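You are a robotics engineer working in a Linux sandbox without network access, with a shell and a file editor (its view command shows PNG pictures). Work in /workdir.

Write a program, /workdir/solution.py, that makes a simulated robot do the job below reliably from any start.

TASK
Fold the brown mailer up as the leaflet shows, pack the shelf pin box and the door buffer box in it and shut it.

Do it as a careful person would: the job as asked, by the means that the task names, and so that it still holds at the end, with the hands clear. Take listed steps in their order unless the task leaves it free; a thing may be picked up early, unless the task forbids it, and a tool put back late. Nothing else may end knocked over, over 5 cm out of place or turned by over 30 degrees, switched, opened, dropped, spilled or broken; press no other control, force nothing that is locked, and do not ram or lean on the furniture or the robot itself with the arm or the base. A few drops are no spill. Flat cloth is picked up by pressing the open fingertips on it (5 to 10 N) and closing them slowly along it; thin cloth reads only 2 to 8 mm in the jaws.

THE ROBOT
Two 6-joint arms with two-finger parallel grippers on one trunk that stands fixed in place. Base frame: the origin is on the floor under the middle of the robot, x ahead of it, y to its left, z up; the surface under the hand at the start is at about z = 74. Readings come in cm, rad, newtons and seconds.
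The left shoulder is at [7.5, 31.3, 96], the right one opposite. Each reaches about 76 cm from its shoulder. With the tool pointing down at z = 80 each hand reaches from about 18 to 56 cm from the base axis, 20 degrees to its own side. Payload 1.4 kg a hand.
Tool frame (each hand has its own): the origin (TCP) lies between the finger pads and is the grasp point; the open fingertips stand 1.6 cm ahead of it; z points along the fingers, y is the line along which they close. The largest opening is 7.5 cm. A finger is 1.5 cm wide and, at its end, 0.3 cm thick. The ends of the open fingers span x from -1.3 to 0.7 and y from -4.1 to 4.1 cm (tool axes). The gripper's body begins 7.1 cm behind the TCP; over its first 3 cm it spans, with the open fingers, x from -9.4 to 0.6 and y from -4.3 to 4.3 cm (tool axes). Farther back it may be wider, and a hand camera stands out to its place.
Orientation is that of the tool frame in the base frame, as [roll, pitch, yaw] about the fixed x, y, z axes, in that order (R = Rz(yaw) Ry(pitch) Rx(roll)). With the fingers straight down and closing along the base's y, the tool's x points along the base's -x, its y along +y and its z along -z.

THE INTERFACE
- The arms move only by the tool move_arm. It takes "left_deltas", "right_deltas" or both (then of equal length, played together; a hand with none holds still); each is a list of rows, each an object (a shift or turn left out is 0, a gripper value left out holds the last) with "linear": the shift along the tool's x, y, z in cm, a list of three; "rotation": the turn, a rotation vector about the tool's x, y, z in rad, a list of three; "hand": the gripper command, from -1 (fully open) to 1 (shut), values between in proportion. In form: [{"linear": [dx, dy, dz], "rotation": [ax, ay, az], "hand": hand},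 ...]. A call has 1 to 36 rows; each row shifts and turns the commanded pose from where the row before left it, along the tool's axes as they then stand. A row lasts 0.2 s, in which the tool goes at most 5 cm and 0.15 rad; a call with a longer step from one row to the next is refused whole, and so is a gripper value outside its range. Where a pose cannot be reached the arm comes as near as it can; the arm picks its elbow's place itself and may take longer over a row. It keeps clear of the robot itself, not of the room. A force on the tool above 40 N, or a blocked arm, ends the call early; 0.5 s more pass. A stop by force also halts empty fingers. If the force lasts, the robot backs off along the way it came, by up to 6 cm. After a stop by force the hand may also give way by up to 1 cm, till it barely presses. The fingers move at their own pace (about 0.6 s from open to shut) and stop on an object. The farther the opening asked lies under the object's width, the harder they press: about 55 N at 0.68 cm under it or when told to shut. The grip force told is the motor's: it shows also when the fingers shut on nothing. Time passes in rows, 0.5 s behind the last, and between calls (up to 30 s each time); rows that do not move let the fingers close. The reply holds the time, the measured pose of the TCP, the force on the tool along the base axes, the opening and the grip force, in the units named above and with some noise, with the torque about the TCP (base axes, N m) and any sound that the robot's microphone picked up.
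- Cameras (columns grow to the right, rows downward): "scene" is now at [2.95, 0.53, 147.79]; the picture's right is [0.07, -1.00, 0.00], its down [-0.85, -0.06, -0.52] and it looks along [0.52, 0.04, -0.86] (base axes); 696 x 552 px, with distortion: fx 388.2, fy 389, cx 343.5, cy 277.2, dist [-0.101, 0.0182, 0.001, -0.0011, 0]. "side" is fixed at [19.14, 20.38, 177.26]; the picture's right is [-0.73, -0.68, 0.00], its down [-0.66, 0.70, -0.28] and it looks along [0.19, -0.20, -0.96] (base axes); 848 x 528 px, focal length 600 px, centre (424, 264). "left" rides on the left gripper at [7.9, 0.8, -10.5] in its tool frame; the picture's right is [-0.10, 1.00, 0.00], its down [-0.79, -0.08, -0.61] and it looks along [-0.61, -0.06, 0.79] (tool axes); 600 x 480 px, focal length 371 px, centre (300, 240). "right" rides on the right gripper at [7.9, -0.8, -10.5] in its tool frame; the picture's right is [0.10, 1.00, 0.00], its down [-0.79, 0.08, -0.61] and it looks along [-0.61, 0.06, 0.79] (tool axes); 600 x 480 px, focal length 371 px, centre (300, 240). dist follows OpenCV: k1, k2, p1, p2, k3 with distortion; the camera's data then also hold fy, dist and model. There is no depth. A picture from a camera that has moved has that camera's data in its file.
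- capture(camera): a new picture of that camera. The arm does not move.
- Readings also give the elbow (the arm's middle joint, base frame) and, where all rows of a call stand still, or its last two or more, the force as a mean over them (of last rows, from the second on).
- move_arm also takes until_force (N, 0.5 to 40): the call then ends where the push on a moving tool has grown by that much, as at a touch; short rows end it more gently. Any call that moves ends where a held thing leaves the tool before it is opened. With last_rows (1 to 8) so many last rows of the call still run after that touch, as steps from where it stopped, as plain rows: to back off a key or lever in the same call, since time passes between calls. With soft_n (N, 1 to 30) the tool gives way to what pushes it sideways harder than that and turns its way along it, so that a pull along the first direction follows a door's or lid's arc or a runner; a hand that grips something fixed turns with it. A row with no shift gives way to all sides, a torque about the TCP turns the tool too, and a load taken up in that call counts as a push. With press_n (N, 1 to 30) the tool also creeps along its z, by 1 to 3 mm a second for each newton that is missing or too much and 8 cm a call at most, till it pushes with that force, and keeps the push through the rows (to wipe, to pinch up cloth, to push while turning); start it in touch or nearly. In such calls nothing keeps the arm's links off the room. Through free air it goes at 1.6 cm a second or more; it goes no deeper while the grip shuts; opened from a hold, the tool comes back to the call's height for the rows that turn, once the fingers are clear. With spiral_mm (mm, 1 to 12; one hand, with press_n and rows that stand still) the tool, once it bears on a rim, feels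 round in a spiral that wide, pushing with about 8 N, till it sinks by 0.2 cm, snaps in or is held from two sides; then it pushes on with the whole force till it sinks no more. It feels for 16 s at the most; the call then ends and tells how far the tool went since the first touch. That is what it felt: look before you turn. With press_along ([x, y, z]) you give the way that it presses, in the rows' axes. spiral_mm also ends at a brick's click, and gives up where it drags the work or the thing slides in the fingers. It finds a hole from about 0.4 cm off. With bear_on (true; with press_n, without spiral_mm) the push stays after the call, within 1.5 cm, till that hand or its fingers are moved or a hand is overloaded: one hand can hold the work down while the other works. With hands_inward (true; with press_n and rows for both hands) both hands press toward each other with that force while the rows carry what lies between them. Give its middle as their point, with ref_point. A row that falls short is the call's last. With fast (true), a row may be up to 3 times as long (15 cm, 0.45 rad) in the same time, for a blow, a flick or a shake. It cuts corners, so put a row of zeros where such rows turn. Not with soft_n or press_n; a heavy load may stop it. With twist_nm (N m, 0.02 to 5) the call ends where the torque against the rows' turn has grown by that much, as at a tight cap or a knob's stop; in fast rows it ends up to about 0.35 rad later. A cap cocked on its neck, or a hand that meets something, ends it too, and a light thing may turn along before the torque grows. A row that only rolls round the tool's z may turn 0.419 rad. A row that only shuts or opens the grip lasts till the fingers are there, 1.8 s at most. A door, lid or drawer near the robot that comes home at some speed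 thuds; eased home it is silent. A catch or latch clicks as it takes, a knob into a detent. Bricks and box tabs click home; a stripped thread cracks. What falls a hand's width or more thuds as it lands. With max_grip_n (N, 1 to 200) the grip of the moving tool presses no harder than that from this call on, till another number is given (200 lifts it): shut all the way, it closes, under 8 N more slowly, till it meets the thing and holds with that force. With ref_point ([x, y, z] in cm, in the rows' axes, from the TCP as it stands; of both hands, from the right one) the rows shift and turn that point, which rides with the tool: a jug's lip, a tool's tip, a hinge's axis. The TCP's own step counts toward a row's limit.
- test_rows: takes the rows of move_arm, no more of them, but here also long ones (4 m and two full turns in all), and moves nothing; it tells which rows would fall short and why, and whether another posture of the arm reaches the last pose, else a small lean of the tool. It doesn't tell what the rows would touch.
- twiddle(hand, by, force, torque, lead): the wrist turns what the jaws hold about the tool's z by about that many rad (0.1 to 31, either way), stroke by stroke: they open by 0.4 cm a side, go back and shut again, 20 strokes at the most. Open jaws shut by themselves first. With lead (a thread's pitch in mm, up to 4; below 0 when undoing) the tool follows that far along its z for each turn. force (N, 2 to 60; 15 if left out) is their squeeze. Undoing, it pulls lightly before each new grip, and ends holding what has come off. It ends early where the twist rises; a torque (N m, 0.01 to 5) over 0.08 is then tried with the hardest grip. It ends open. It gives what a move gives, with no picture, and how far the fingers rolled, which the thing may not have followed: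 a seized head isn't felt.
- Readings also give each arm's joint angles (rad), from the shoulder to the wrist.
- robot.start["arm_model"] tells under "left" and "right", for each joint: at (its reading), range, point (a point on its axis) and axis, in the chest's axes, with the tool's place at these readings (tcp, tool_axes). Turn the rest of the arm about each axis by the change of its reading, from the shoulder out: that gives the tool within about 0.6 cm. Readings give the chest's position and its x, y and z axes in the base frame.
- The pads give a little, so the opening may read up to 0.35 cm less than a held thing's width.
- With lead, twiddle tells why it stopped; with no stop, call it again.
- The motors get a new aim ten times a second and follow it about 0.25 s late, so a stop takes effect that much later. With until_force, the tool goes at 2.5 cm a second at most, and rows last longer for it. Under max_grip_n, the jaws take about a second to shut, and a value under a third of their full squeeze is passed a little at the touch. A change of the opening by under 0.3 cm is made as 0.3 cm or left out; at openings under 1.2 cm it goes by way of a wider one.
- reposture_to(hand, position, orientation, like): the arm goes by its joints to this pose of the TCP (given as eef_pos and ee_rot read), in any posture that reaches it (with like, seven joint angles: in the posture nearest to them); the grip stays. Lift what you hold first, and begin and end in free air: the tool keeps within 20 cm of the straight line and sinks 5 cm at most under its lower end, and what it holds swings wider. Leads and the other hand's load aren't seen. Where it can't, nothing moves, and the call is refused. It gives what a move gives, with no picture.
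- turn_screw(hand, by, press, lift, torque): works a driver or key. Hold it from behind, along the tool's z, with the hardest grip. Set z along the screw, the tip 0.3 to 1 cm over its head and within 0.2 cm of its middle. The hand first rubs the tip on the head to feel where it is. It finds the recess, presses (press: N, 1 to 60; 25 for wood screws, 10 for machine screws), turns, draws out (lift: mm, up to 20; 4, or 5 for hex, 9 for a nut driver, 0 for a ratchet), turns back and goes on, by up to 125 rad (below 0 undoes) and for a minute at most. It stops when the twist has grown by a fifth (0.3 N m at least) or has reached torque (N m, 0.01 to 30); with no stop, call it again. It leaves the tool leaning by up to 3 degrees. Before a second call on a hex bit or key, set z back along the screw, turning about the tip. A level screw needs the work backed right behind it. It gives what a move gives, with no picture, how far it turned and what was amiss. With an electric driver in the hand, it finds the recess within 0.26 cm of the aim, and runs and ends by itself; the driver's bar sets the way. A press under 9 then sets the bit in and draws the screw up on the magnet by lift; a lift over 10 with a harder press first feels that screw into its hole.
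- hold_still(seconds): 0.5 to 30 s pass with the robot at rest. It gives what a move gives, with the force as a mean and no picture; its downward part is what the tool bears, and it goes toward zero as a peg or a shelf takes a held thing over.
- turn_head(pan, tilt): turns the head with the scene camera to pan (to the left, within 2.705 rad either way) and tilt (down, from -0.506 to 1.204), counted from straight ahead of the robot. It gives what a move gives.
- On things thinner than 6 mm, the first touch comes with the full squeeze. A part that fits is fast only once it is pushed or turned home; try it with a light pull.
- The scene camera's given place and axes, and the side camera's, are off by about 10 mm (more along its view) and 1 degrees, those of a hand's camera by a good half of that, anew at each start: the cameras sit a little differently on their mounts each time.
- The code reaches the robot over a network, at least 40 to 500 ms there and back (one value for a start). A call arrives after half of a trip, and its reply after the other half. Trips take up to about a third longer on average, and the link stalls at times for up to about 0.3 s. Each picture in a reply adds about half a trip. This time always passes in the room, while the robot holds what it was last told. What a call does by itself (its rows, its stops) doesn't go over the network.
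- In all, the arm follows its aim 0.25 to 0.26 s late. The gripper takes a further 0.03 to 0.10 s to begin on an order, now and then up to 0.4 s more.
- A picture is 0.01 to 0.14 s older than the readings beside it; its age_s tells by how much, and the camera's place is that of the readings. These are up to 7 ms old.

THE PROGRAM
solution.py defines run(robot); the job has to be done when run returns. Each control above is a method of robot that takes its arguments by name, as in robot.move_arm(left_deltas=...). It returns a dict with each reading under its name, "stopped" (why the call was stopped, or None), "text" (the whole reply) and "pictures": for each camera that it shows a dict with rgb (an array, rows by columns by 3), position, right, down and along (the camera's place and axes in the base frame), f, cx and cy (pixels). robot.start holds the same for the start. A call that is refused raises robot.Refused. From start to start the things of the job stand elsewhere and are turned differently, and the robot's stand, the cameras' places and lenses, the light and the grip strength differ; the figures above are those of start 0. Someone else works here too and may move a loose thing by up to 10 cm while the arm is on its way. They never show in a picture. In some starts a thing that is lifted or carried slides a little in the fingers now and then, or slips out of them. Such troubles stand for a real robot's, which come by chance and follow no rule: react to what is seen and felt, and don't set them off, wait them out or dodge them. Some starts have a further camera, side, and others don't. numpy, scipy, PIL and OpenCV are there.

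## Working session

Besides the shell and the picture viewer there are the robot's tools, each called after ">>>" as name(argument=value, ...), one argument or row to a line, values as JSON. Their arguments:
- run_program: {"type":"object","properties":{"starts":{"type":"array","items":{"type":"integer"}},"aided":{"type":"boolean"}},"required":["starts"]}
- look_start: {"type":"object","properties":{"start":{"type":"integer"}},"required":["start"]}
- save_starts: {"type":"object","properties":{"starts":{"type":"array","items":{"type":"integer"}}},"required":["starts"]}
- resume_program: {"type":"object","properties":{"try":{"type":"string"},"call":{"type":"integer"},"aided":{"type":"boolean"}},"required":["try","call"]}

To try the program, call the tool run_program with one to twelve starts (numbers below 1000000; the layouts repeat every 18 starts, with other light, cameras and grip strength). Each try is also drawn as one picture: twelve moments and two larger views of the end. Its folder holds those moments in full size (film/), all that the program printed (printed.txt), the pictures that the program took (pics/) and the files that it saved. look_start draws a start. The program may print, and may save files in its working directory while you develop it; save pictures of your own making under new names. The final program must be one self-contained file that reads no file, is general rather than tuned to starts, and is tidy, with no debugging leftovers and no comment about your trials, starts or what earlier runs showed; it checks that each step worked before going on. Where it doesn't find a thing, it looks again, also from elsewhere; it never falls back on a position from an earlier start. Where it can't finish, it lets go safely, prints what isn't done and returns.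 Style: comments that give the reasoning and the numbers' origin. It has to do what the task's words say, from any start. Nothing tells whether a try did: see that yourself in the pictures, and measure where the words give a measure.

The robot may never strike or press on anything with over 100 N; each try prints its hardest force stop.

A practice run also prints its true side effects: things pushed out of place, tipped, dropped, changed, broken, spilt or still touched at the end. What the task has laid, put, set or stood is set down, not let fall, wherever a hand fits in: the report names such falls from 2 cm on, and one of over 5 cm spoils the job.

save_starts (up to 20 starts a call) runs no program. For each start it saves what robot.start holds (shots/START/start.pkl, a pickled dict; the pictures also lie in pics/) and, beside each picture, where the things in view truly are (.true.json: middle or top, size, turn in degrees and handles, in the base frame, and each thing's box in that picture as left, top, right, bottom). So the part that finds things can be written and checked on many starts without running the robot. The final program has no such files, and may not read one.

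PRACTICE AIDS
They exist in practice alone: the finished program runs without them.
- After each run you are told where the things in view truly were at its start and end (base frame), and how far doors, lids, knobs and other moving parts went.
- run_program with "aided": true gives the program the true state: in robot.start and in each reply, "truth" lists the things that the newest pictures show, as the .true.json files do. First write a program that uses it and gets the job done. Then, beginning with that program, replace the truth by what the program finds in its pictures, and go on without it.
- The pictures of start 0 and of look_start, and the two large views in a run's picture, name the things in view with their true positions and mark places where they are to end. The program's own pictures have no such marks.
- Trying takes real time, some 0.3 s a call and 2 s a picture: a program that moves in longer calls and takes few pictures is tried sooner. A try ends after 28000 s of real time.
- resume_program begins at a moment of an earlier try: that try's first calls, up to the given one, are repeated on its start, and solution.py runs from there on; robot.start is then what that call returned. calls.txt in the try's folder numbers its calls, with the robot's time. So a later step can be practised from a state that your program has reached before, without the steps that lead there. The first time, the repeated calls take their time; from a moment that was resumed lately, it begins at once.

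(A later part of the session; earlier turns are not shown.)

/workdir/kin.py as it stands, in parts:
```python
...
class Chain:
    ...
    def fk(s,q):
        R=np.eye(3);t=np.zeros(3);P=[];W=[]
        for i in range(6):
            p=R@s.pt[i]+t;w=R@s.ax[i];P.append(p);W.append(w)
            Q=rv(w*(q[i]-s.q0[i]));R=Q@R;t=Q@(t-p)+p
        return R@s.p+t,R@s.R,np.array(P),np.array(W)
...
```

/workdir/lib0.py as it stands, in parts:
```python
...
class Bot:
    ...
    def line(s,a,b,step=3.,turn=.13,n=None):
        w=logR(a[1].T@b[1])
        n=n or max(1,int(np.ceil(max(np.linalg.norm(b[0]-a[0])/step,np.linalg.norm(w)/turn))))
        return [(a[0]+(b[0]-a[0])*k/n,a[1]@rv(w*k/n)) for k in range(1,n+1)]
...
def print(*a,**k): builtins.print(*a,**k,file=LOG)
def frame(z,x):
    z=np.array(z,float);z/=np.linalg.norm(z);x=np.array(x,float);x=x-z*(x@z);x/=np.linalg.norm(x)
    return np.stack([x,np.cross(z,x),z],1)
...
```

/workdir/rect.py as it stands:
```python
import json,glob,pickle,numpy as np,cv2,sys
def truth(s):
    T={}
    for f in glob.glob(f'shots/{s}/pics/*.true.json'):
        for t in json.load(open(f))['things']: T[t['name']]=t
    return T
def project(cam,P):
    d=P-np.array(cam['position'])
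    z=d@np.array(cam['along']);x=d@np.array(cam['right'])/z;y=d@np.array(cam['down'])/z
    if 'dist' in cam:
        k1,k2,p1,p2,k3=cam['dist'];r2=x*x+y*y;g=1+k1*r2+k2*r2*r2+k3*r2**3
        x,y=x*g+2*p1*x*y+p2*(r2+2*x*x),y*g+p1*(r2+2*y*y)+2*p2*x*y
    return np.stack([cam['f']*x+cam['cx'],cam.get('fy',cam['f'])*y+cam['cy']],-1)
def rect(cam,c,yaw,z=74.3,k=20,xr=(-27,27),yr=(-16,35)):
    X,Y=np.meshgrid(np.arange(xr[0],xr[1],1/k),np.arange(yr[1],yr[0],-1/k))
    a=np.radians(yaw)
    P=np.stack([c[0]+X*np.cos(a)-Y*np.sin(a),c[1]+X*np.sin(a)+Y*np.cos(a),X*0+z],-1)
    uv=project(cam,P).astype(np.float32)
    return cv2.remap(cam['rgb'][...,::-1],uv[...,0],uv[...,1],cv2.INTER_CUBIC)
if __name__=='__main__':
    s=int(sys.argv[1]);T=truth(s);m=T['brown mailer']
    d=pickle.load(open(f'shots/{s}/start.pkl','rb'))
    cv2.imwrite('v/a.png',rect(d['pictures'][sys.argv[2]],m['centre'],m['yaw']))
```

View /workdir/v/m.png

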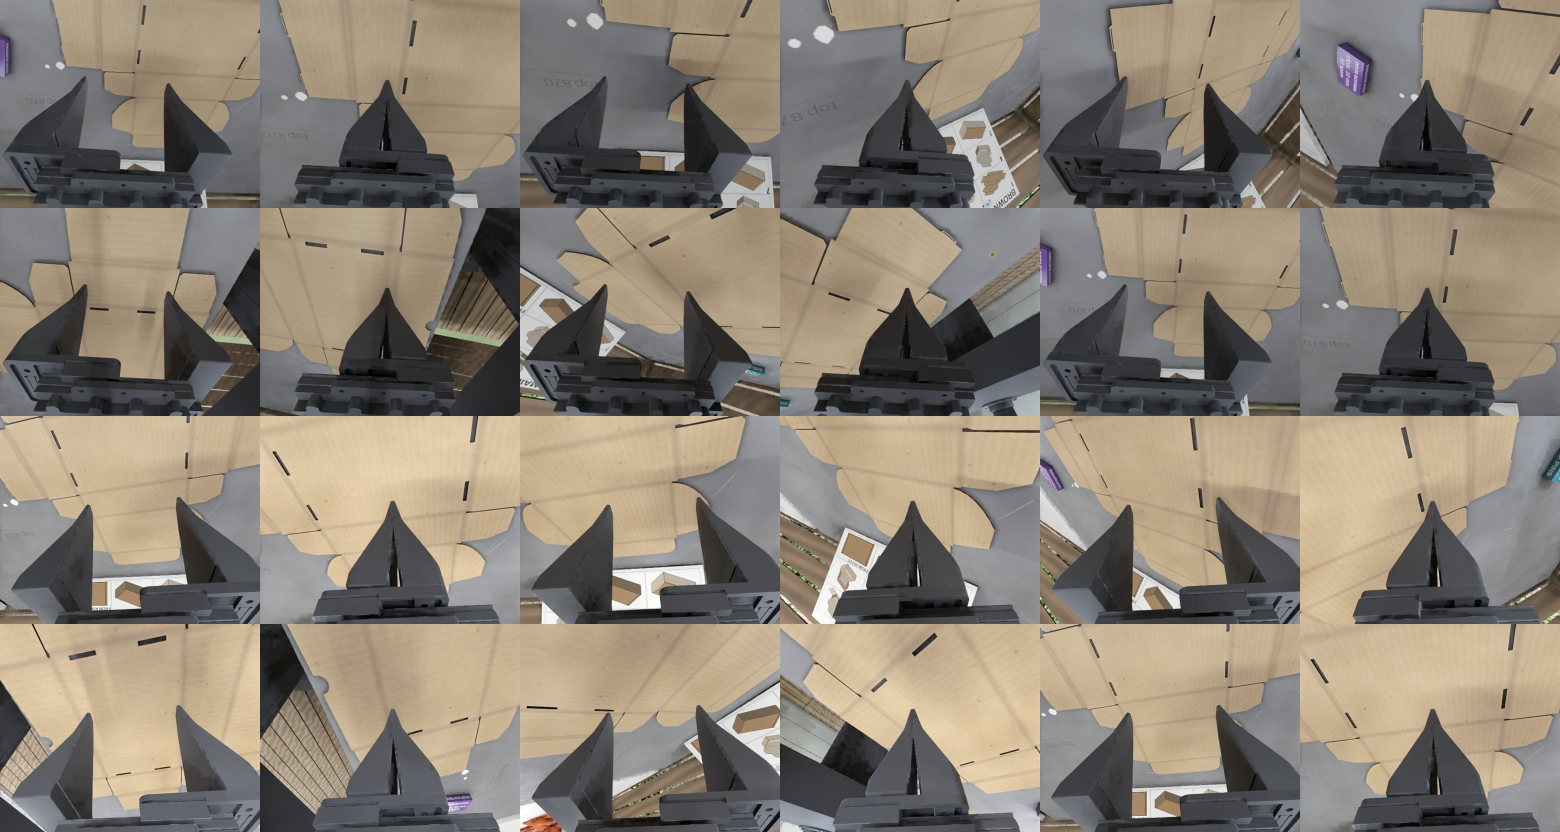

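```bash
cd /workdir; cat > t3.py <<'E'
import json,cv2,numpy as np
from rect import *
def load(p):
    c=json.load(open(p+'.json')); c['rgb']=cv2.imread(p+'.png')[...,::-1]; return c
c=load('runs/014_start12/pics/004_side'); print({k:v for k,v in c.items() if k!='rgb'})
k=30
im=rect(c,(35.7,-10.3),-105,k=k,xr=(-27,27),yr=(-16,35))
for x in range(-25,26,5): cv2.line(im,(int((x+27)*k),0),(int((x+27)*k),15),(0,0,255)); cv2.putText(im,str(x),(int((x+27)*k),28),0,.5,(0,0,255))
for y in range(-15,35,5): cv2.line(im,(0,int((35-y)*k)),(15,int((35-y)*k)),(0,0,255)); cv2.putText(im,str(y),(18,int((35-y)*k)),0,.5,(0,0,255))
cv2.imwrite('v/a.png',cv2.resize(im,None,fx=.75,fy=.75,interpolation=cv2.INTER_AREA))
E
python3 t3.py
```

```text
{'position': [21.97, -14.4, 181.62], 'right': [0.4039, -0.9148, 0.0], 'down': [-0.9008, -0.3978, -0.1741], 'along': [0.1592, 0.0703, -0.9847], 'f': 533.4, 'cx': 424.0, 'cy': 264.0, 'age_s': 0.035}
```

View /workdir/v/a.png

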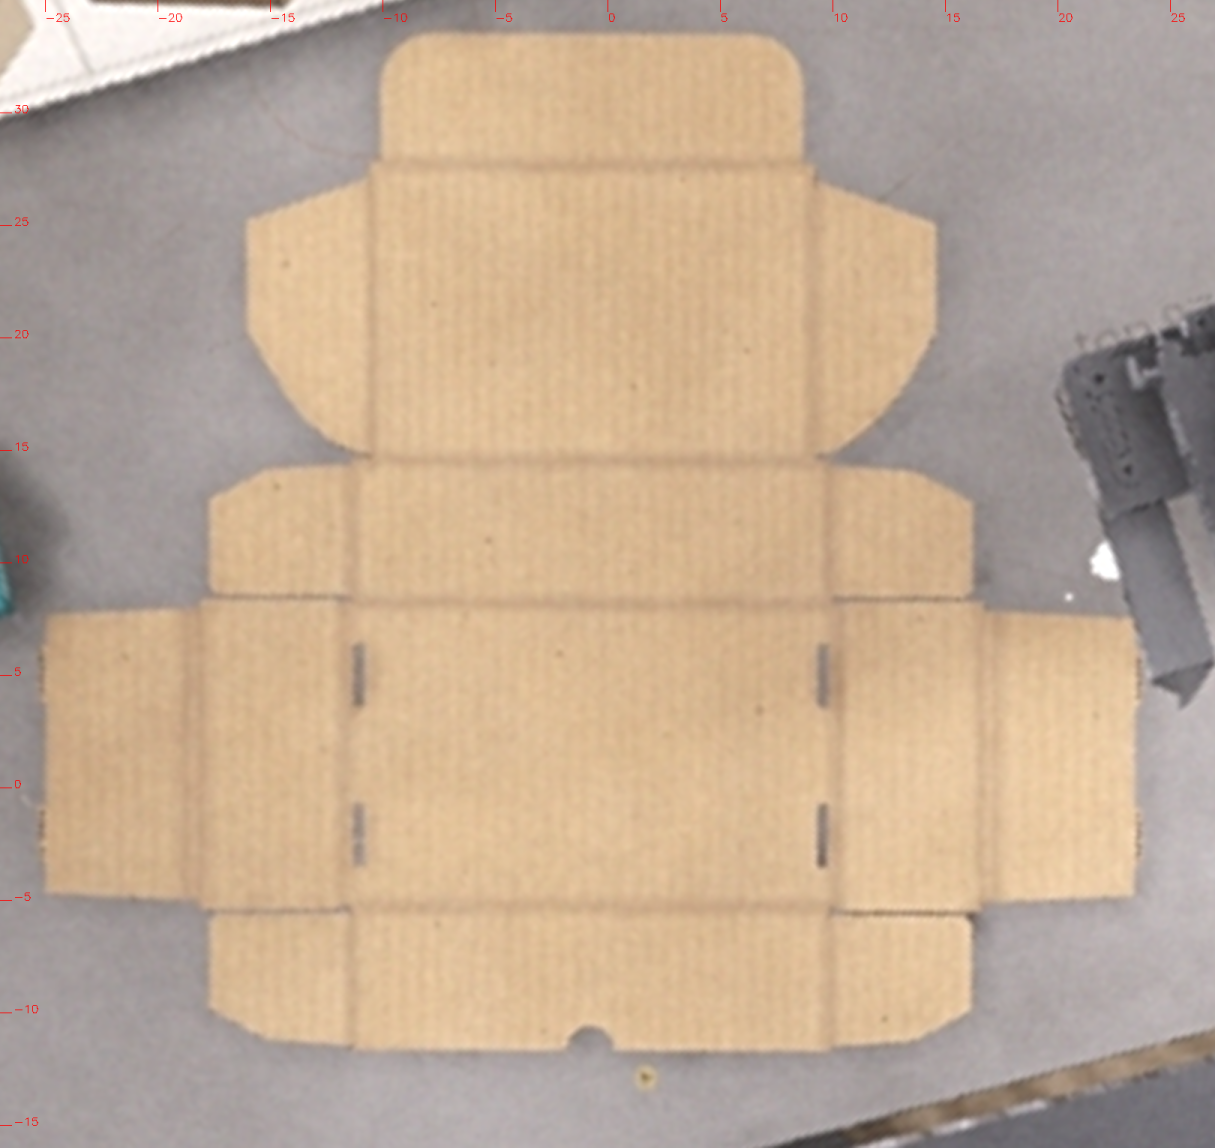

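```bash
mkdir -p /workdir/src; cd /workdir; cat > src/a_geom.py <<'E'
import cv2
import numpy as np
from scipy.spatial.transform import Rotation

# ---------------------------------------------------------------- geometry
# Lengths are in cm and angles in degrees unless a name says otherwise.

TABLE = 74.0
UP = np.array([0.0, 0.0, 1.0])


def vec(*values):
    return np.array(values, float)


def unit(v):
    return np.asarray(v, float) / np.linalg.norm(v)


def sin(degrees):
    return np.sin(np.radians(degrees))


def cos(degrees):
    return np.cos(np.radians(degrees))


def wrap(degrees, period=360):
    return (degrees + period / 2) % period - period / 2


def exp_rot(w):
    """Rotation matrix of a rotation vector in rad."""
    return cv2.Rodrigues(np.asarray(w, float))[0]


def log_rot(matrix):
    return Rotation.from_matrix(matrix).as_rotvec()


def turn(axis, degrees):
    return exp_rot(unit(axis) * np.radians(degrees))


def axes(z, x):
    """Tool axes with the fingers along z and the camera's side as near to x as may be."""
    z = unit(z)
    x = unit(x - z * np.dot(x, z))
    return np.stack([x, np.cross(z, x), z], 1)


# ---------------------------------------------------------------- the blank
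# Mailer frame: origin on the table under the middle of the base, x to the right,
# y toward the lid. The outline was traced from a rectified picture of the flat blank.

CARD = 0.3
HALF_X, HALF_Y, WALL = 10.8, 6.65, 6.3
EAR_X, EAR = 10.48, 6.15
RIM_X, INNER_X, SIDE_X = 17.1, 17.8, 23.85
LID_Y, TUCK_Y, TUCK = 12.95, 25.95, 5.7
WING_X, WING = 9.65, 5.45


def blank_panels():
    """name -> (parent, point on the crease, crease axis, convex outline); parents come first."""
    def both(half):
        return half + [(-x, y) for x, y in half[::-1]]

    panels = {
        "base": (None, None, None, both([(HALF_X, -HALF_Y), (HALF_X, HALF_Y)])),
        "front": ("base", (0, -HALF_Y), (-1, 0, 0), both([(EAR_X, -LID_Y), (EAR_X, -HALF_Y)])),
        "back": ("base", (0, HALF_Y), (1, 0, 0), both([(EAR_X, HALF_Y), (EAR_X, LID_Y)])),
        "lid": ("back", (0, LID_Y), (1, 0, 0), both([(WING_X, LID_Y), (WING_X, TUCK_Y)])),
        "tuck": ("lid", (0, TUCK_Y), (1, 0, 0),
                 both([(9.27, TUCK_Y), (9.27, 29.8), (9.0, 30.7), (8.3, 31.4), (7.4, TUCK_Y + TUCK)])),
    }
    ear = [(EAR_X, 7.0), (EAR_X + EAR, 7.0), (EAR_X + EAR, 11.1), (14.3, 12.45), (EAR_X, 12.75)]
    right = {
        "front ear": ("front", EAR_X, [(x, -y) for x, y in ear]),
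        "back ear": ("back", EAR_X, ear),
        "outer": ("base", HALF_X, [(HALF_X, -6.7), (RIM_X, -6.7), (RIM_X, 6.7), (HALF_X, 6.7)]),
        "rim": ("outer", RIM_X, [(RIM_X, -6.35), (INNER_X, -6.35), (INNER_X, 6.35), (RIM_X, 6.35)]),
        "inner": ("rim", INNER_X, [(INNER_X, -6.35), (SIDE_X, -6.1), (SIDE_X, 6.1), (INNER_X, 6.35)]),
        "wing": ("lid", WING_X, [(WING_X, 13.15), (10.9, 13.5), (12.2, 14.35), (13.5, 15.8),
                                 (WING_X + WING, 18.5), (WING_X + WING, 23.4), (WING_X, 25.25)]),
    }
    for side, s in (("right", 1), ("left", -1)):
        for name, (parent, x0, outline) in right.items():
            parent = parent if parent in panels else f"{side} {parent}"
            panels[f"{side} {name}"] = (parent, (s * x0, 0), (0, -s, 0), [(s * x, y) for x, y in outline])
    return panels


PANELS = blank_panels()


def placements(shape):
    """name -> (R, t) that takes a point of the flat blank to the base frame.

    shape holds the mailer's x, y and yaw, and the angle of each crease that isn't flat."""
    out = {"base": (turn(UP, shape["yaw"]), vec(shape["x"], shape["y"], TABLE))}
    for name, (parent, point, axis, _) in PANELS.items():
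        if parent:
            rot, shift = out[parent]
            bend, pivot = turn(axis, shape.get(name, 0)), vec(*point, CARD / 2)
            out[name] = (rot @ bend, rot @ (pivot - bend @ pivot) + shift)
    return out
E
cat > src/b_vision.py <<'E'


# ---------------------------------------------------------------- seeing

class View:
    """A picture with its camera, and how much each pixel looks like brown card."""

    def __init__(self, picture):
        self.rgb = picture["rgb"].astype(np.float32)
        self.position = vec(*picture["position"])
        given = np.array([picture["right"], picture["down"], picture["along"]], float).T
        u, _, vt = np.linalg.svd(given)
        self.axes = u @ vt
        self.focal = vec(picture["f"], picture.get("fy", picture["f"]))
        self.centre = vec(picture["cx"], picture["cy"])
        self.dist = picture.get("dist", [0] * 5)
        self.hidden = np.zeros(self.rgb.shape[:2], np.uint8)
        smooth = cv2.GaussianBlur(self.rgb, (0, 0), 0.8)
        # Red against blue, relative to the brightness, so that shadows drop out.
        self.warmth = (smooth[..., 0] - smooth[..., 2]) / (smooth.sum(2) + 20)

    def project(self, points, camera=None):
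        position, rot = camera or (self.position, self.axes)
        d = (points - position) @ rot
        x, y = (d[..., i] / np.maximum(d[..., 2], 1) for i in (0, 1))
        k1, k2, p1, p2, k3 = self.dist
        r2 = np.minimum(x * x + y * y, 2)
        gain = 1 + k1 * r2 + k2 * r2 ** 2 + k3 * r2 ** 3
        bent = [x * gain + 2 * p1 * x * y + p2 * (r2 + 2 * x * x), y * gain + p1 * (r2 + 2 * y * y) + 2 * p2 * x * y]
        return np.stack(bent, -1) * self.focal + self.centre


def sample(image, uv, outside=0):
    uv = uv.astype(np.float32)
    return cv2.remap(image, uv[..., 0], uv[..., 1], cv2.INTER_LINEAR, borderValue=outside)


def fill_hull(mask, uv, value=1):
    hull = cv2.convexHull(np.round(np.clip(uv, -5000, 5000) * 16).astype(np.int32))
    cv2.fillConvexPoly(mask, hull, value, shift=4)


def slab(name):
    """A panel's corners on both faces of the flat card."""
    return np.array([(x, y, z) for z in (0, CARD) for x, y in PANELS[name][3]])


def edge_points(name, spacing=0.6):
    """Points along a panel's edges, on both faces, each with a second one a little farther along."""
    corners = np.array(PANELS[name][3])
    pairs = []
    for a, b in zip(corners, np.roll(corners, -1, 0)):
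        count = max(1, round(np.linalg.norm(b - a) / spacing))
        for t in (np.arange(count) + 0.5) / count:
            p = a + (b - a) * t
            pairs += [[(*p, z), (*(p + 0.1 * unit(b - a)), z)] for z in (0, CARD)]
    return np.array(pairs)


SLABS = {name: slab(name) for name in PANELS}
EDGES = {name: edge_points(name) for name in PANELS}


def mailer_edges(shape):
    placed = placements(shape)
    return np.concatenate([EDGES[name] @ rot.T + shift for name, (rot, shift) in placed.items()])


def match_outline(view, camera, shape, reach):
    """Pairs the outline of the mailer, as modelled, with the nearest step from card to table.

    Returns the model points' indices, the pixels found, the normals there, and the
    number of points that should have been in sight."""
    mask = np.zeros(view.warmth.shape, np.uint8)
    middles = []
    for name, (rot, shift) in placements(shape).items():
        corners = SLABS[name] @ rot.T + shift
        fill_hull(mask, view.project(corners, camera))
        middles += [corners.mean(0)] * len(EDGES[name])
    points = mailer_edges(shape)
    uv = view.project(points, camera)
    along, uv = uv[:, 1] - uv[:, 0], uv[:, 0]
    normal = along[:, ::-1] * [1, -1] / (np.linalg.norm(along, axis=1, keepdims=True) + 1e-9)
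    normal *= np.sign(np.sum(normal * (uv - view.project(np.array(middles), camera)), 1))[:, None]
    outside = uv[:, None] + normal[:, None] * vec(1.6, 3.5)[:, None]
    free = (sample(mask, outside, 1) == 0).all(1) & (sample(view.hidden, outside, 1) == 0).all(1)
    index = np.flatnonzero(free & ((points[:, 0] - camera[0]) @ camera[1][:, 2] > 3))
    if not len(index):
        return index, np.zeros((0, 2)), np.zeros((0, 2)), 0
    steps = np.arange(-reach - 3, reach + 3.1, 0.5)
    rays = uv[index, None] + normal[index, None] * steps[:, None]
    sideways = normal[index, None, ::-1] * [1, -1]
    # The weakest of three parallel rays counts, which drops edges that run another way.
    profiles = [sample(view.warmth, rays + k * sideways) for k in (-3, 0, 3)]
    drop = np.min([p[:, :-8] - p[:, 8:] for p in profiles], 0)
    blocked = sample(view.hidden, rays, 1) > 0
    drop[blocked[:, :-8] | blocked[:, 8:]] = 0
    best = np.argmax(drop * (1 - 0.4 * np.abs(steps[4:-4]) / reach), 1)
    rows = np.arange(len(index))
    window = np.clip(best[:, None] + np.arange(-4, 5), 0, drop.shape[1] - 1)
    weight = np.maximum(drop[rows[:, None], window], 0) ** 2 + 1e-12
    offset = (weight * steps[4:-4][window]).sum(1) / weight.sum(1)
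    good = drop[rows, best] > 0.04
    found = uv[index] + normal[index] * offset[:, None]
    return index[good], found[good], normal[index][good], len(index)


def fit_outline(views, model, spread, reaches, start=None):
    """Least squares on outlines. model(p) gives the mailer's shape and each view's camera.

    spread is the standard deviation that p has about zero beforehand. Returns p and, for
    each view, the share of the outline in sight that lies where the fit puts it."""
    p = np.zeros(len(spread)) if start is None else start.copy()
    for reach in reaches:
        shape, cameras = model(p)
        matches = [match_outline(v, c, shape, reach) for v, c in zip(views, cameras)]

        def misses(q):
            shape, cameras = model(q)
            points = mailer_edges(shape)[:, 0]
            return [np.sum((v.project(points[index], c) - found) * normal, 1)
                    for v, c, (index, found, normal, _) in zip(views, cameras, matches)]

        miss = np.concatenate(misses(p))
        slope = np.stack([(np.concatenate(misses(p + d)) - miss) * 100 for d in np.diag(spread) / 100], 1)
        step = np.zeros(len(p))
        for _ in range(8):
            # Neighbouring points err together, so each counts as if 3 px uncertain.
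            weight = 1 / (1 + ((miss + slope @ step) / max(reach / 4, 0.8)) ** 2) ** 2 / 9
            normal = slope.T * weight
            step = -np.linalg.solve(normal @ slope + np.eye(len(p)), normal @ miss + p / spread)
        p = p + step * spread
    return p, [np.sum(np.abs(m) < 1.5) / max(match[3], 1) for m, match in zip(misses(p), matches)]


def nudged(camera, p):
    """A camera or tool pose, shifted by p[:3] and turned by p[3:] (rad) along its own axes."""
    return camera[0] + camera[1] @ p[:3], camera[1] @ exp_rot(p[3:6])
E
cat > dev.py <<'E'
import pickle,json,glob,sys,os
for f in sorted(glob.glob('/workdir/src/[ab]_*.py')): exec(compile(open(f).read(),f,'exec'))
np.set_printoptions(precision=2,suppress=True,linewidth=170)
def load(p):
    c=json.load(open(p+'.json')); c['rgb']=cv2.imread(p+'.png')[...,::-1]; return c
def draw(v,cam,shape,k=1,reach=0):
    im=cv2.resize(np.clip(v.rgb[...,::-1],0,255).astype(np.uint8),None,fx=k,fy=k,interpolation=cv2.INTER_CUBIC)
    for n,(R,t) in placements(shape).items():
        P=SLABS[n][len(SLABS[n])//2:]@R.T+t
        if ((P-cam[0])@cam[1][:,2]).min()<1: continue
        cv2.polylines(im,[np.round(((v.project(P,cam)+.5)*k-.5)*16).astype(np.int32)],True,(0,0,255),1,cv2.LINE_AA,4)
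    if reach:
        i,f,n,_=match_outline(v,cam,shape,reach)
        for q in f: cv2.circle(im,tuple(np.round((q+.5)*k-.5).astype(int)),1,(0,255,0),-1)
    return im
def grid(ims,cols,w):
    ims=[cv2.resize(i,(w,int(w*ims[0].shape[0]/ims[0].shape[1])),interpolation=cv2.INTER_AREA) for i in ims]
    while len(ims)%cols: ims.append(ims[0]*0)
    return np.vstack([np.hstack(ims[i:i+cols]) for i in range(0,len(ims),cols)])
E
cat > t4.py <<'E'
from dev import *
out={}
for s in (5,11,34):
    d=pickle.load(open(f'runs/015_start{s}/cal.pkl','rb')); m=d['m']
    shape=dict(x=m['centre'][0],y=m['centre'][1],yaw=m['yaw']); ims=[]
    v=View(d['scene']);c0=(v.position,v.axes)
    p,q=fit_outline([v],lambda p:(shape,[nudged(c0,p)]),vec(1,1,1,.02,.02,.02),(16,10,6,4,3,3)); print(s,'scene',p[:3],np.degrees(p[3:]),q)
    out[s]=[]
    for h,rd,cmd,pic in d['rec']:
        v=View(pic);c0=(v.position,v.axes)
        v.hidden=cv2.dilate((cv2.GaussianBlur(v.rgb.mean(2),(0,0),2)<.38*np.percentile(v.rgb.mean(2),85)).astype(np.uint8),np.ones((5,5)))
        p,q=fit_outline([v],lambda p:(shape,[nudged(c0,p)]),vec(1.5,1.5,1.5,.08,.08,.08),(60,45,30,20,12,8,5,4,4))
        c=nudged(c0,p); ims.append(draw(v,c,shape,1,4))
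        P=vec(*rd[h+'_eef_pos']);R=Rotation.from_euler('xyz',rd[h+'_ee_rot']).as_matrix()
        D=c[1]@c0[1].T; tip=P+R[:,2]*1.6; e=D@(tip-c0[0])+c[0]-tip
        if s==5: print(h[0],'tip err',e,'rot',np.degrees(log_rot(D)),'tool rot',np.degrees(R.T@log_rot(D)),'%.2f'%q[0],'cam',R.T@(c0[0]-P))
        out[s].append((c,q[0]))
    cv2.imwrite(f'v/c{s}.png',grid(ims,6,300))
pickle.dump(out,open('v/fits.pkl','wb'))
E
time python3 t4.py
```

```text
5 scene [-0.16  0.62  0.99] [-0.21 -0.27 -1.83] [np.float64(0.9084628670120898)]
r tip err [-0.1   0.65  1.09] rot [ 1.35 -1.98  1.33] tool rot [-1.35 -1.98 -1.34] 0.89 cam [  7.93  -0.82 -10.45]
r tip err [0.   0.65 1.25] rot [ 1.22 -1.66  1.4 ] tool rot [-1.23 -1.65 -1.4 ] 0.83 cam [  7.93  -0.81 -10.47]
r tip err [-0.2   0.74  1.18] rot [ 0.85 -2.14  1.16] tool rot [-1.07 -2.13 -0.99] 0.87 cam [  7.94  -0.82 -10.46]
r tip err [-0.27 -0.2   1.43] rot [ 0.35 -2.59  1.17] tool rot [-0.76 -1.64 -2.23] 0.85 cam [  7.92  -0.79 -10.49]
r tip err [ 0.04 -0.32  1.26] rot [ 0.59 -2.87  1.07] tool rot [-0.61 -1.75 -2.51] 0.87 cam [  7.94  -0.81 -10.49]
r tip err [0.17 1.23 0.74] rot [ 2.12 -0.65  0.49] tool rot [-2.12 -0.79 -0.15] 0.55 cam [  7.95  -0.79 -10.44]
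r tip err [-0.22  0.46  1.17] rot [ 1.88 -1.09  1.36] tool rot [ 1.08 -1.89 -1.35] 0.60 cam [  7.92  -0.81 -10.47]
r tip err [-0.61  0.4   1.05] rot [ 1.84 -0.69  1.54] tool rot [ 0.69 -2.04 -1.26] 0.71 cam [  7.94  -0.79 -10.46]
r tip err [-1.23  0.51  1.23] rot [ 0.65 -1.34  1.38] tool rot [-0.02 -1.72 -1.07] 0.90 cam [  7.92  -0.8  -10.42]
r tip err [0.4  0.43 1.05] rot [ 2.28 -1.36  1.03] tool rot [ 2.15 -0.87 -1.64] 0.52 cam [  7.91  -0.8  -10.48]
r tip err [-0.06  0.6   1.04] rot [ 1.31 -1.97  1.21] tool rot [-1.31 -1.97 -1.22] 0.90 cam [  7.93  -0.79 -10.45]
r tip err [0.04 0.62 1.26] rot [ 1.25 -1.62  1.22] tool rot [-1.24 -1.62 -1.22] 0.82 cam [  7.94  -0.78 -10.46]
l tip err [ 0.11 -1.   -0.39] rot [-1.72 -3.   -1.89] tool rot [ 1.71 -2.99  1.9 ] 0.63 cam [  8.03   0.72 -10.51]
l tip err [ 0.2  -0.91 -0.32] rot [-1.81 -2.96 -2.08] tool rot [ 1.82 -2.94  2.1 ] 0.86 cam [  8.05   0.71 -10.54]
l tip err [ 0.22 -0.62  0.18] rot [-0.87 -2.95 -1.74] tool rot [ 1.19 -2.95  1.54] 0.78 cam [  8.03   0.74 -10.53]
l tip err [ 0.27 -0.07  0.35] rot [-0.37 -4.75 -1.82] tool rot [ 1.06 -3.15  3.87] 0.76 cam [  8.04   0.72 -10.54]
l tip err [ 0.23 -0.26  0.09] rot [-0.61 -4.94 -1.72] tool rot [ 0.62 -3.08  4.23] 0.66 cam [  8.01   0.72 -10.53]
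l tip err [ 0.29 -1.05 -0.61] rot [-2.09 -1.04 -0.79] tool rot [ 2.09 -1.28  0.24] 0.39 cam [  7.99   0.72 -10.56]
l tip err [ 0.06 -0.77 -0.19] rot [-1.79 -1.54 -2.34] tool rot [-1.55 -1.81  2.32] 0.31 cam [  8.01   0.72 -10.54]
l tip err [-0.41 -1.4  -0.13] rot [-1.38 -1.17 -2.27] tool rot [-1.18 -1.68  2.05] 0.55 cam [  8.02   0.71 -10.52]
l tip err [-0.25 -0.95  0.44] rot [-0.67 -2.49 -2.76] tool rot [-0.2  -2.89  2.43] 0.87 cam [  8.01   0.75 -10.56]
l tip err [-0.19 -1.15 -0.48] rot [-2.76 -2.61 -1.63] tool rot [-3.37 -0.47  2.36] 0.51 cam [  8.01   0.73 -10.53]
l tip err [ 0.17 -0.96 -0.51] rot [-1.61 -3.04 -1.75] tool rot [ 1.58 -3.05  1.77] 0.62 cam [  8.03   0.73 -10.54]
l tip err [ 0.2  -0.9  -0.34] rot [-1.77 -2.97 -1.96] tool rot [ 1.78 -2.97  1.96] 0.85 cam [  7.99   0.73 -10.56]
11 scene [ 0.15  0.32 -0.67] [-0.57  0.49  0.77] [np.float64(0.9201388888888888)]
34 scene [ 0.19 -0.25  1.87] [ 0.41 -0.46 -0.37] [np.float64(0.8113207547169812)]
real	0m6.779s
user	0m6.690s
sys	0m0.156s
```

View /workdir/v/c5.png

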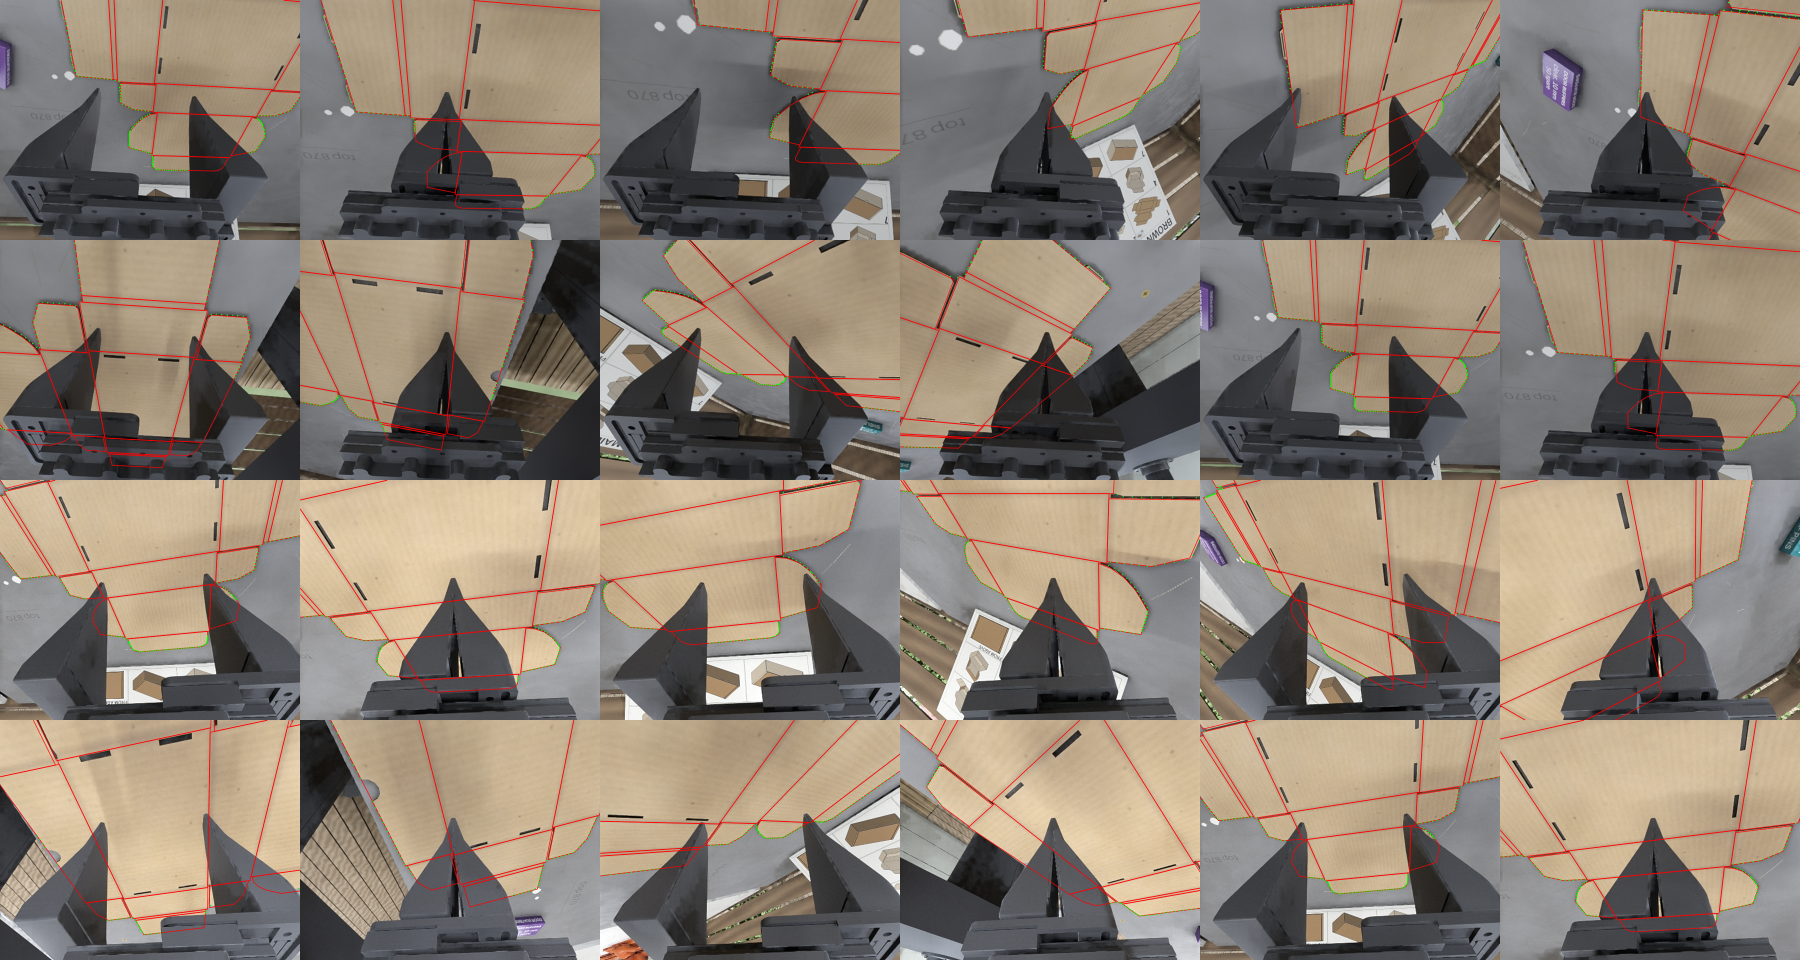

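```bash
cd /workdir; cat > t5.py <<'E'
from dev import *
from kin import Chain,J
from scipy.optimize import least_squares
fits=pickle.load(open('v/fits.pkl','rb'))
for s in (5,11,34):
    d=pickle.load(open(f'runs/015_start{s}/cal.pkl','rb'))
    for hand in ('right','left'):
        ch=Chain(d['model'][hand]); obs=[]
        for (h,rd,cmd,pic),(c,q) in zip(d['rec'],fits[s]):
            if h!=hand: continue
            v=View(pic);P=vec(*rd[h+'_eef_pos']);R=Rotation.from_euler('xyz',rd[h+'_ee_rot']).as_matrix()
            qq=np.array(rd[h+'_joint angles'])[J]; a,B,PP,W=ch.fk(qq)
            obs.append((P,R,v.position,v.axes,c,q,PP,W,a,B,qq))
        print(s,hand,'fk-read',np.abs([o[8]-o[0] for o in obs]).max(0),'q',np.array([o[5] for o in obs]))
        def res(p,mode):
            out=[]
            for P,R,cp,cR,c,q,PP,W,a,B,qq in obs:
                dq=p[:6].copy()
                if mode>=1:
                    # gravity torque of ~1.2 kg at the gripper
                    g=np.einsum('ij,ij->i',W,np.cross(P-R[:,2]*14-PP,[0,0,-1]))/30
                    dq=dq+p[12:18]*g
                w=dq@W; t=(dq[:,None]*np.cross(W,cp-PP)).sum(0)
                cam=nudged((cp+t,exp_rot(w)@cR),p[6:12])
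                D=c[1]@cam[1].T; tip=P+R[:,2]*1.6
                out.append(np.r_[D@(tip-cam[0])+c[0]-tip,np.degrees(log_rot(D))*.4])
            return np.array(out)
        for mode in (0,1):
            sp=np.r_[[.04]*6,[.4]*3,[.012]*3,[.03]*6]
            r=least_squares(lambda p:np.r_[res(p,mode).ravel()/.1,p/sp],np.zeros(18),loss='soft_l1')
            e=res(r.x,mode)
            print('  dq',np.degrees(r.x[:6]),'mount',r.x[6:9],np.degrees(r.x[9:12]),'g',np.degrees(r.x[12:]) if mode else '','\n     med',np.median(np.abs(e),0),'max',np.abs(e).max(0))
E
python3 t5.py
```

```text
5 right fk-read [0.07 0.04 0.04] q [0.89 0.83 0.87 0.85 0.87 0.55 0.6  0.71 0.9  0.52 0.9  0.82]
  dq [ 0.34 -0.91  1.82 -2.78 -0.61 -0.75] mount [ 0.25  0.78 -1.1 ] [-0.34 -0.03 -0.33] g  
     med [0.08 0.04 0.06 0.04 0.08 0.04] max [0.23 0.2  0.12 0.33 0.2  0.29]
  dq [ 0.35 -0.81  0.92 -2.81 -0.55 -0.73] mount [ 0.25  0.75 -1.1 ] [-0.12  0.04 -0.24] g [-0.   -0.22  1.48  0.51  2.1   0.3 ] 
     med [0.04 0.04 0.06 0.05 0.03 0.03] max [0.17 0.25 0.12 0.25 0.29 0.25]
5 left fk-read [0.06 0.05 0.06] q [0.63 0.86 0.78 0.76 0.66 0.39 0.31 0.55 0.87 0.51 0.62 0.85]
  dq [ 0.83 -1.29  2.96 -4.68 -0.41 -1.05] mount [-0.09  0.21 -0.08] [-0.4   0.03  0.31] g  
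     med [0.09 0.15 0.13 0.06 0.12 0.08] max [0.3  0.55 0.19 0.63 0.45 0.49]
  dq [ 0.84 -2.14  1.96 -4.93 -0.34 -1.04] mount [-0.12  0.15 -0.1 ] [-0.24 -0.07  0.19] g [ 0.    0.63  1.69 -0.93  2.22  0.46] 
     med [0.11 0.14 0.09 0.05 0.12 0.08] max [0.26 0.56 0.23 0.69 0.53 0.46]
11 right fk-read [0.06 0.06 0.06] q [0.85 0.46 0.78 0.79 0.84 0.31 0.46 0.89 0.93 0.73 0.84 0.46]
  dq [-1.6   1.63 -1.76  2.41 -1.29  3.05] mount [-0.35  0.    0.22] [-0.19 -0.01  0.64] g  
     med [0.05 0.19 0.15 0.05 0.08 0.06] max [0.45 0.53 0.38 0.3  0.61 0.53]
  dq [-1.58  2.29 -2.35  2.43 -1.3   3.05] mount [-0.35 -0.01  0.24] [-0.02 -0.04  0.65] g [-0.   -0.71  1.09  1.91  1.13 -1.13] 
     med [0.07 0.15 0.13 0.05 0.06 0.06] max [0.58 0.55 0.39 0.31 0.49 0.53]
11 left fk-read [0.06 0.06 0.04] q [0.92 0.86 0.96 0.93 0.89 0.54 0.37 0.6  0.81 0.66 0.93 0.73]
  dq [ 0.67  0.07  0.24 -0.89  0.76 -1.76] mount [-0.17  0.06 -0.47] [ 0.04 -0.06  0.22] g  
     med [0.05 0.03 0.08 0.04 0.06 0.04] max [0.18 0.23 0.16 0.12 0.19 0.15]
  dq [ 0.69  0.97 -0.42 -0.82  0.77 -1.74] mount [-0.17  0.04 -0.46] [ 0.13 -0.06  0.22] g [ 0.   -0.84  1.02  0.85  0.81 -0.26] 
     med [0.04 0.04 0.06 0.04 0.04 0.04] max [0.11 0.18 0.21 0.07 0.22 0.15]
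34 right fk-read [0.08 0.05 0.05] q [0.9  0.78 0.87 0.74 0.88 0.67 0.71 0.77 0.95 0.68 0.88 0.8 ]
  dq [-0.06 -0.24  0.65 -1.13 -0.32 -0.49] mount [0.02 0.18 0.76] [-0.18  0.15  0.  ] g  
     med [0.08 0.06 0.06 0.04 0.05 0.06] max [0.23 0.44 0.19 0.32 0.2  0.3 ]
  dq [-0.02  0.12 -0.23 -1.33 -0.28 -0.46] mount [0.02 0.19 0.74] [0.02 0.2  0.06] g [-0.   -0.42  1.61  0.15  1.57 -0.87] 
     med [0.07 0.08 0.06 0.03 0.05 0.05] max [0.15 0.41 0.21 0.32 0.21 0.3 ]
34 left fk-read [0.08 0.05 0.05] q [0.88 0.91 0.97 0.91 0.91 0.74 0.33 0.33 0.92 0.7  0.91 0.92]
  dq [ 1.53 -1.35  2.68 -3.42  2.02  0.88] mount [0.45 0.43 0.17] [-0.15  0.28 -0.17] g  
     med [0.09 0.06 0.05 0.06 0.06 0.08] max [0.72 0.37 0.54 0.44 0.66 0.49]
  dq [ 1.56 -1.22  1.88 -3.54  2.05  0.9 ] mount [0.46 0.42 0.16] [-0.07  0.25 -0.21] g [-0.   -0.19  1.38 -0.13  0.67  0.18] 
     med [0.08 0.06 0.05 0.05 0.06 0.09] max [0.72 0.37 0.55 0.44 0.73 0.5 ]
```

```bash
cd /workdir; cat > t6.py <<'E'
from dev import *
mounts={(5,'right'):[0.25,0.78,-1.1,-0.34,-0.03,-0.33],(5,'left'):[-0.09,0.21,-0.08,-0.4,0.03,0.31],(11,'right'):[-0.35,0,0.22,-0.19,-0.01,0.64],(11,'left'):[-0.17,0.06,-0.47,0.04,-0.06,0.22],(34,'right'):[0.02,0.18,0.76,-0.18,0.15,0],(34,'left'):[0.45,0.43,0.17,-0.15,0.28,-0.17]}
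ims=[]
for s in (5,11,34):
    d=pickle.load(open(f'runs/015_start{s}/cal.pkl','rb'))
    for hand in ('right','left'):
        rec=[r for r in d['rec'] if r[0]==hand][::2]
        g=[r[3]['rgb'].mean(2) for r in rec]; top=np.max([a/np.percentile(a,85) for a in g],0)
        h,rd,cmd,pic=rec[0];v=View(pic);P=vec(*rd[h+'_eef_pos']);R=Rotation.from_euler('xyz',rd[h+'_ee_rot']).as_matrix()
        m=np.array(mounts[s,hand]);m[3:]=np.radians(m[3:]);cam=nudged((v.position,v.axes),m)
        im=cv2.cvtColor(np.clip(top*220,0,255).astype(np.uint8),cv2.COLOR_GRAY2BGR);k=4
        im=cv2.resize(im,None,fx=k,fy=k,interpolation=cv2.INTER_CUBIC)
        row=[]
        for sg in (-1,1):
            box=np.array([(.7,3.75*sg,1.6),(.7,4.05*sg,1.6),(-.5,4.05*sg,1.6),(-.5,3.75*sg,1.6)])
            uv=(v.project(box@R.T+P,cam)+.5)*k-.5
            cv2.polylines(im,[np.round(uv).astype(np.int32)],True,(0,0,255),1)
            c=uv.mean(0).astype(int); row.append(im[c[1]-70:c[1]+150,c[0]-100:c[0]+100])
        ims.append(np.hstack(row)); print(s,hand,rd[h+'_finger_gap'],v.focal,v.centre,np.percentile(top[400:440,250:350],[10,50,90]))
cv2.imwrite('v/a.png',grid(ims,3,400))
E
python3 t6.py
```

```text
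5 right 7.51 [370.7 370.7] [300. 240.] [0.35 0.48 0.55]
5 left 7.51 [370.7 370.7] [300. 240.] [0.52 1.3  1.4 ]
11 right 7.5 [370.7 370.7] [300. 240.] [0.45 0.59 1.48]
11 left 7.5 [370.7 370.7] [300. 240.] [0.5  1.38 1.48]
34 right 7.49 [370.7 370.7] [300. 240.] [0.35 1.22 1.35]
34 left 7.49 [370.7 370.7] [300. 240.] [0.45 0.47 1.23]
```

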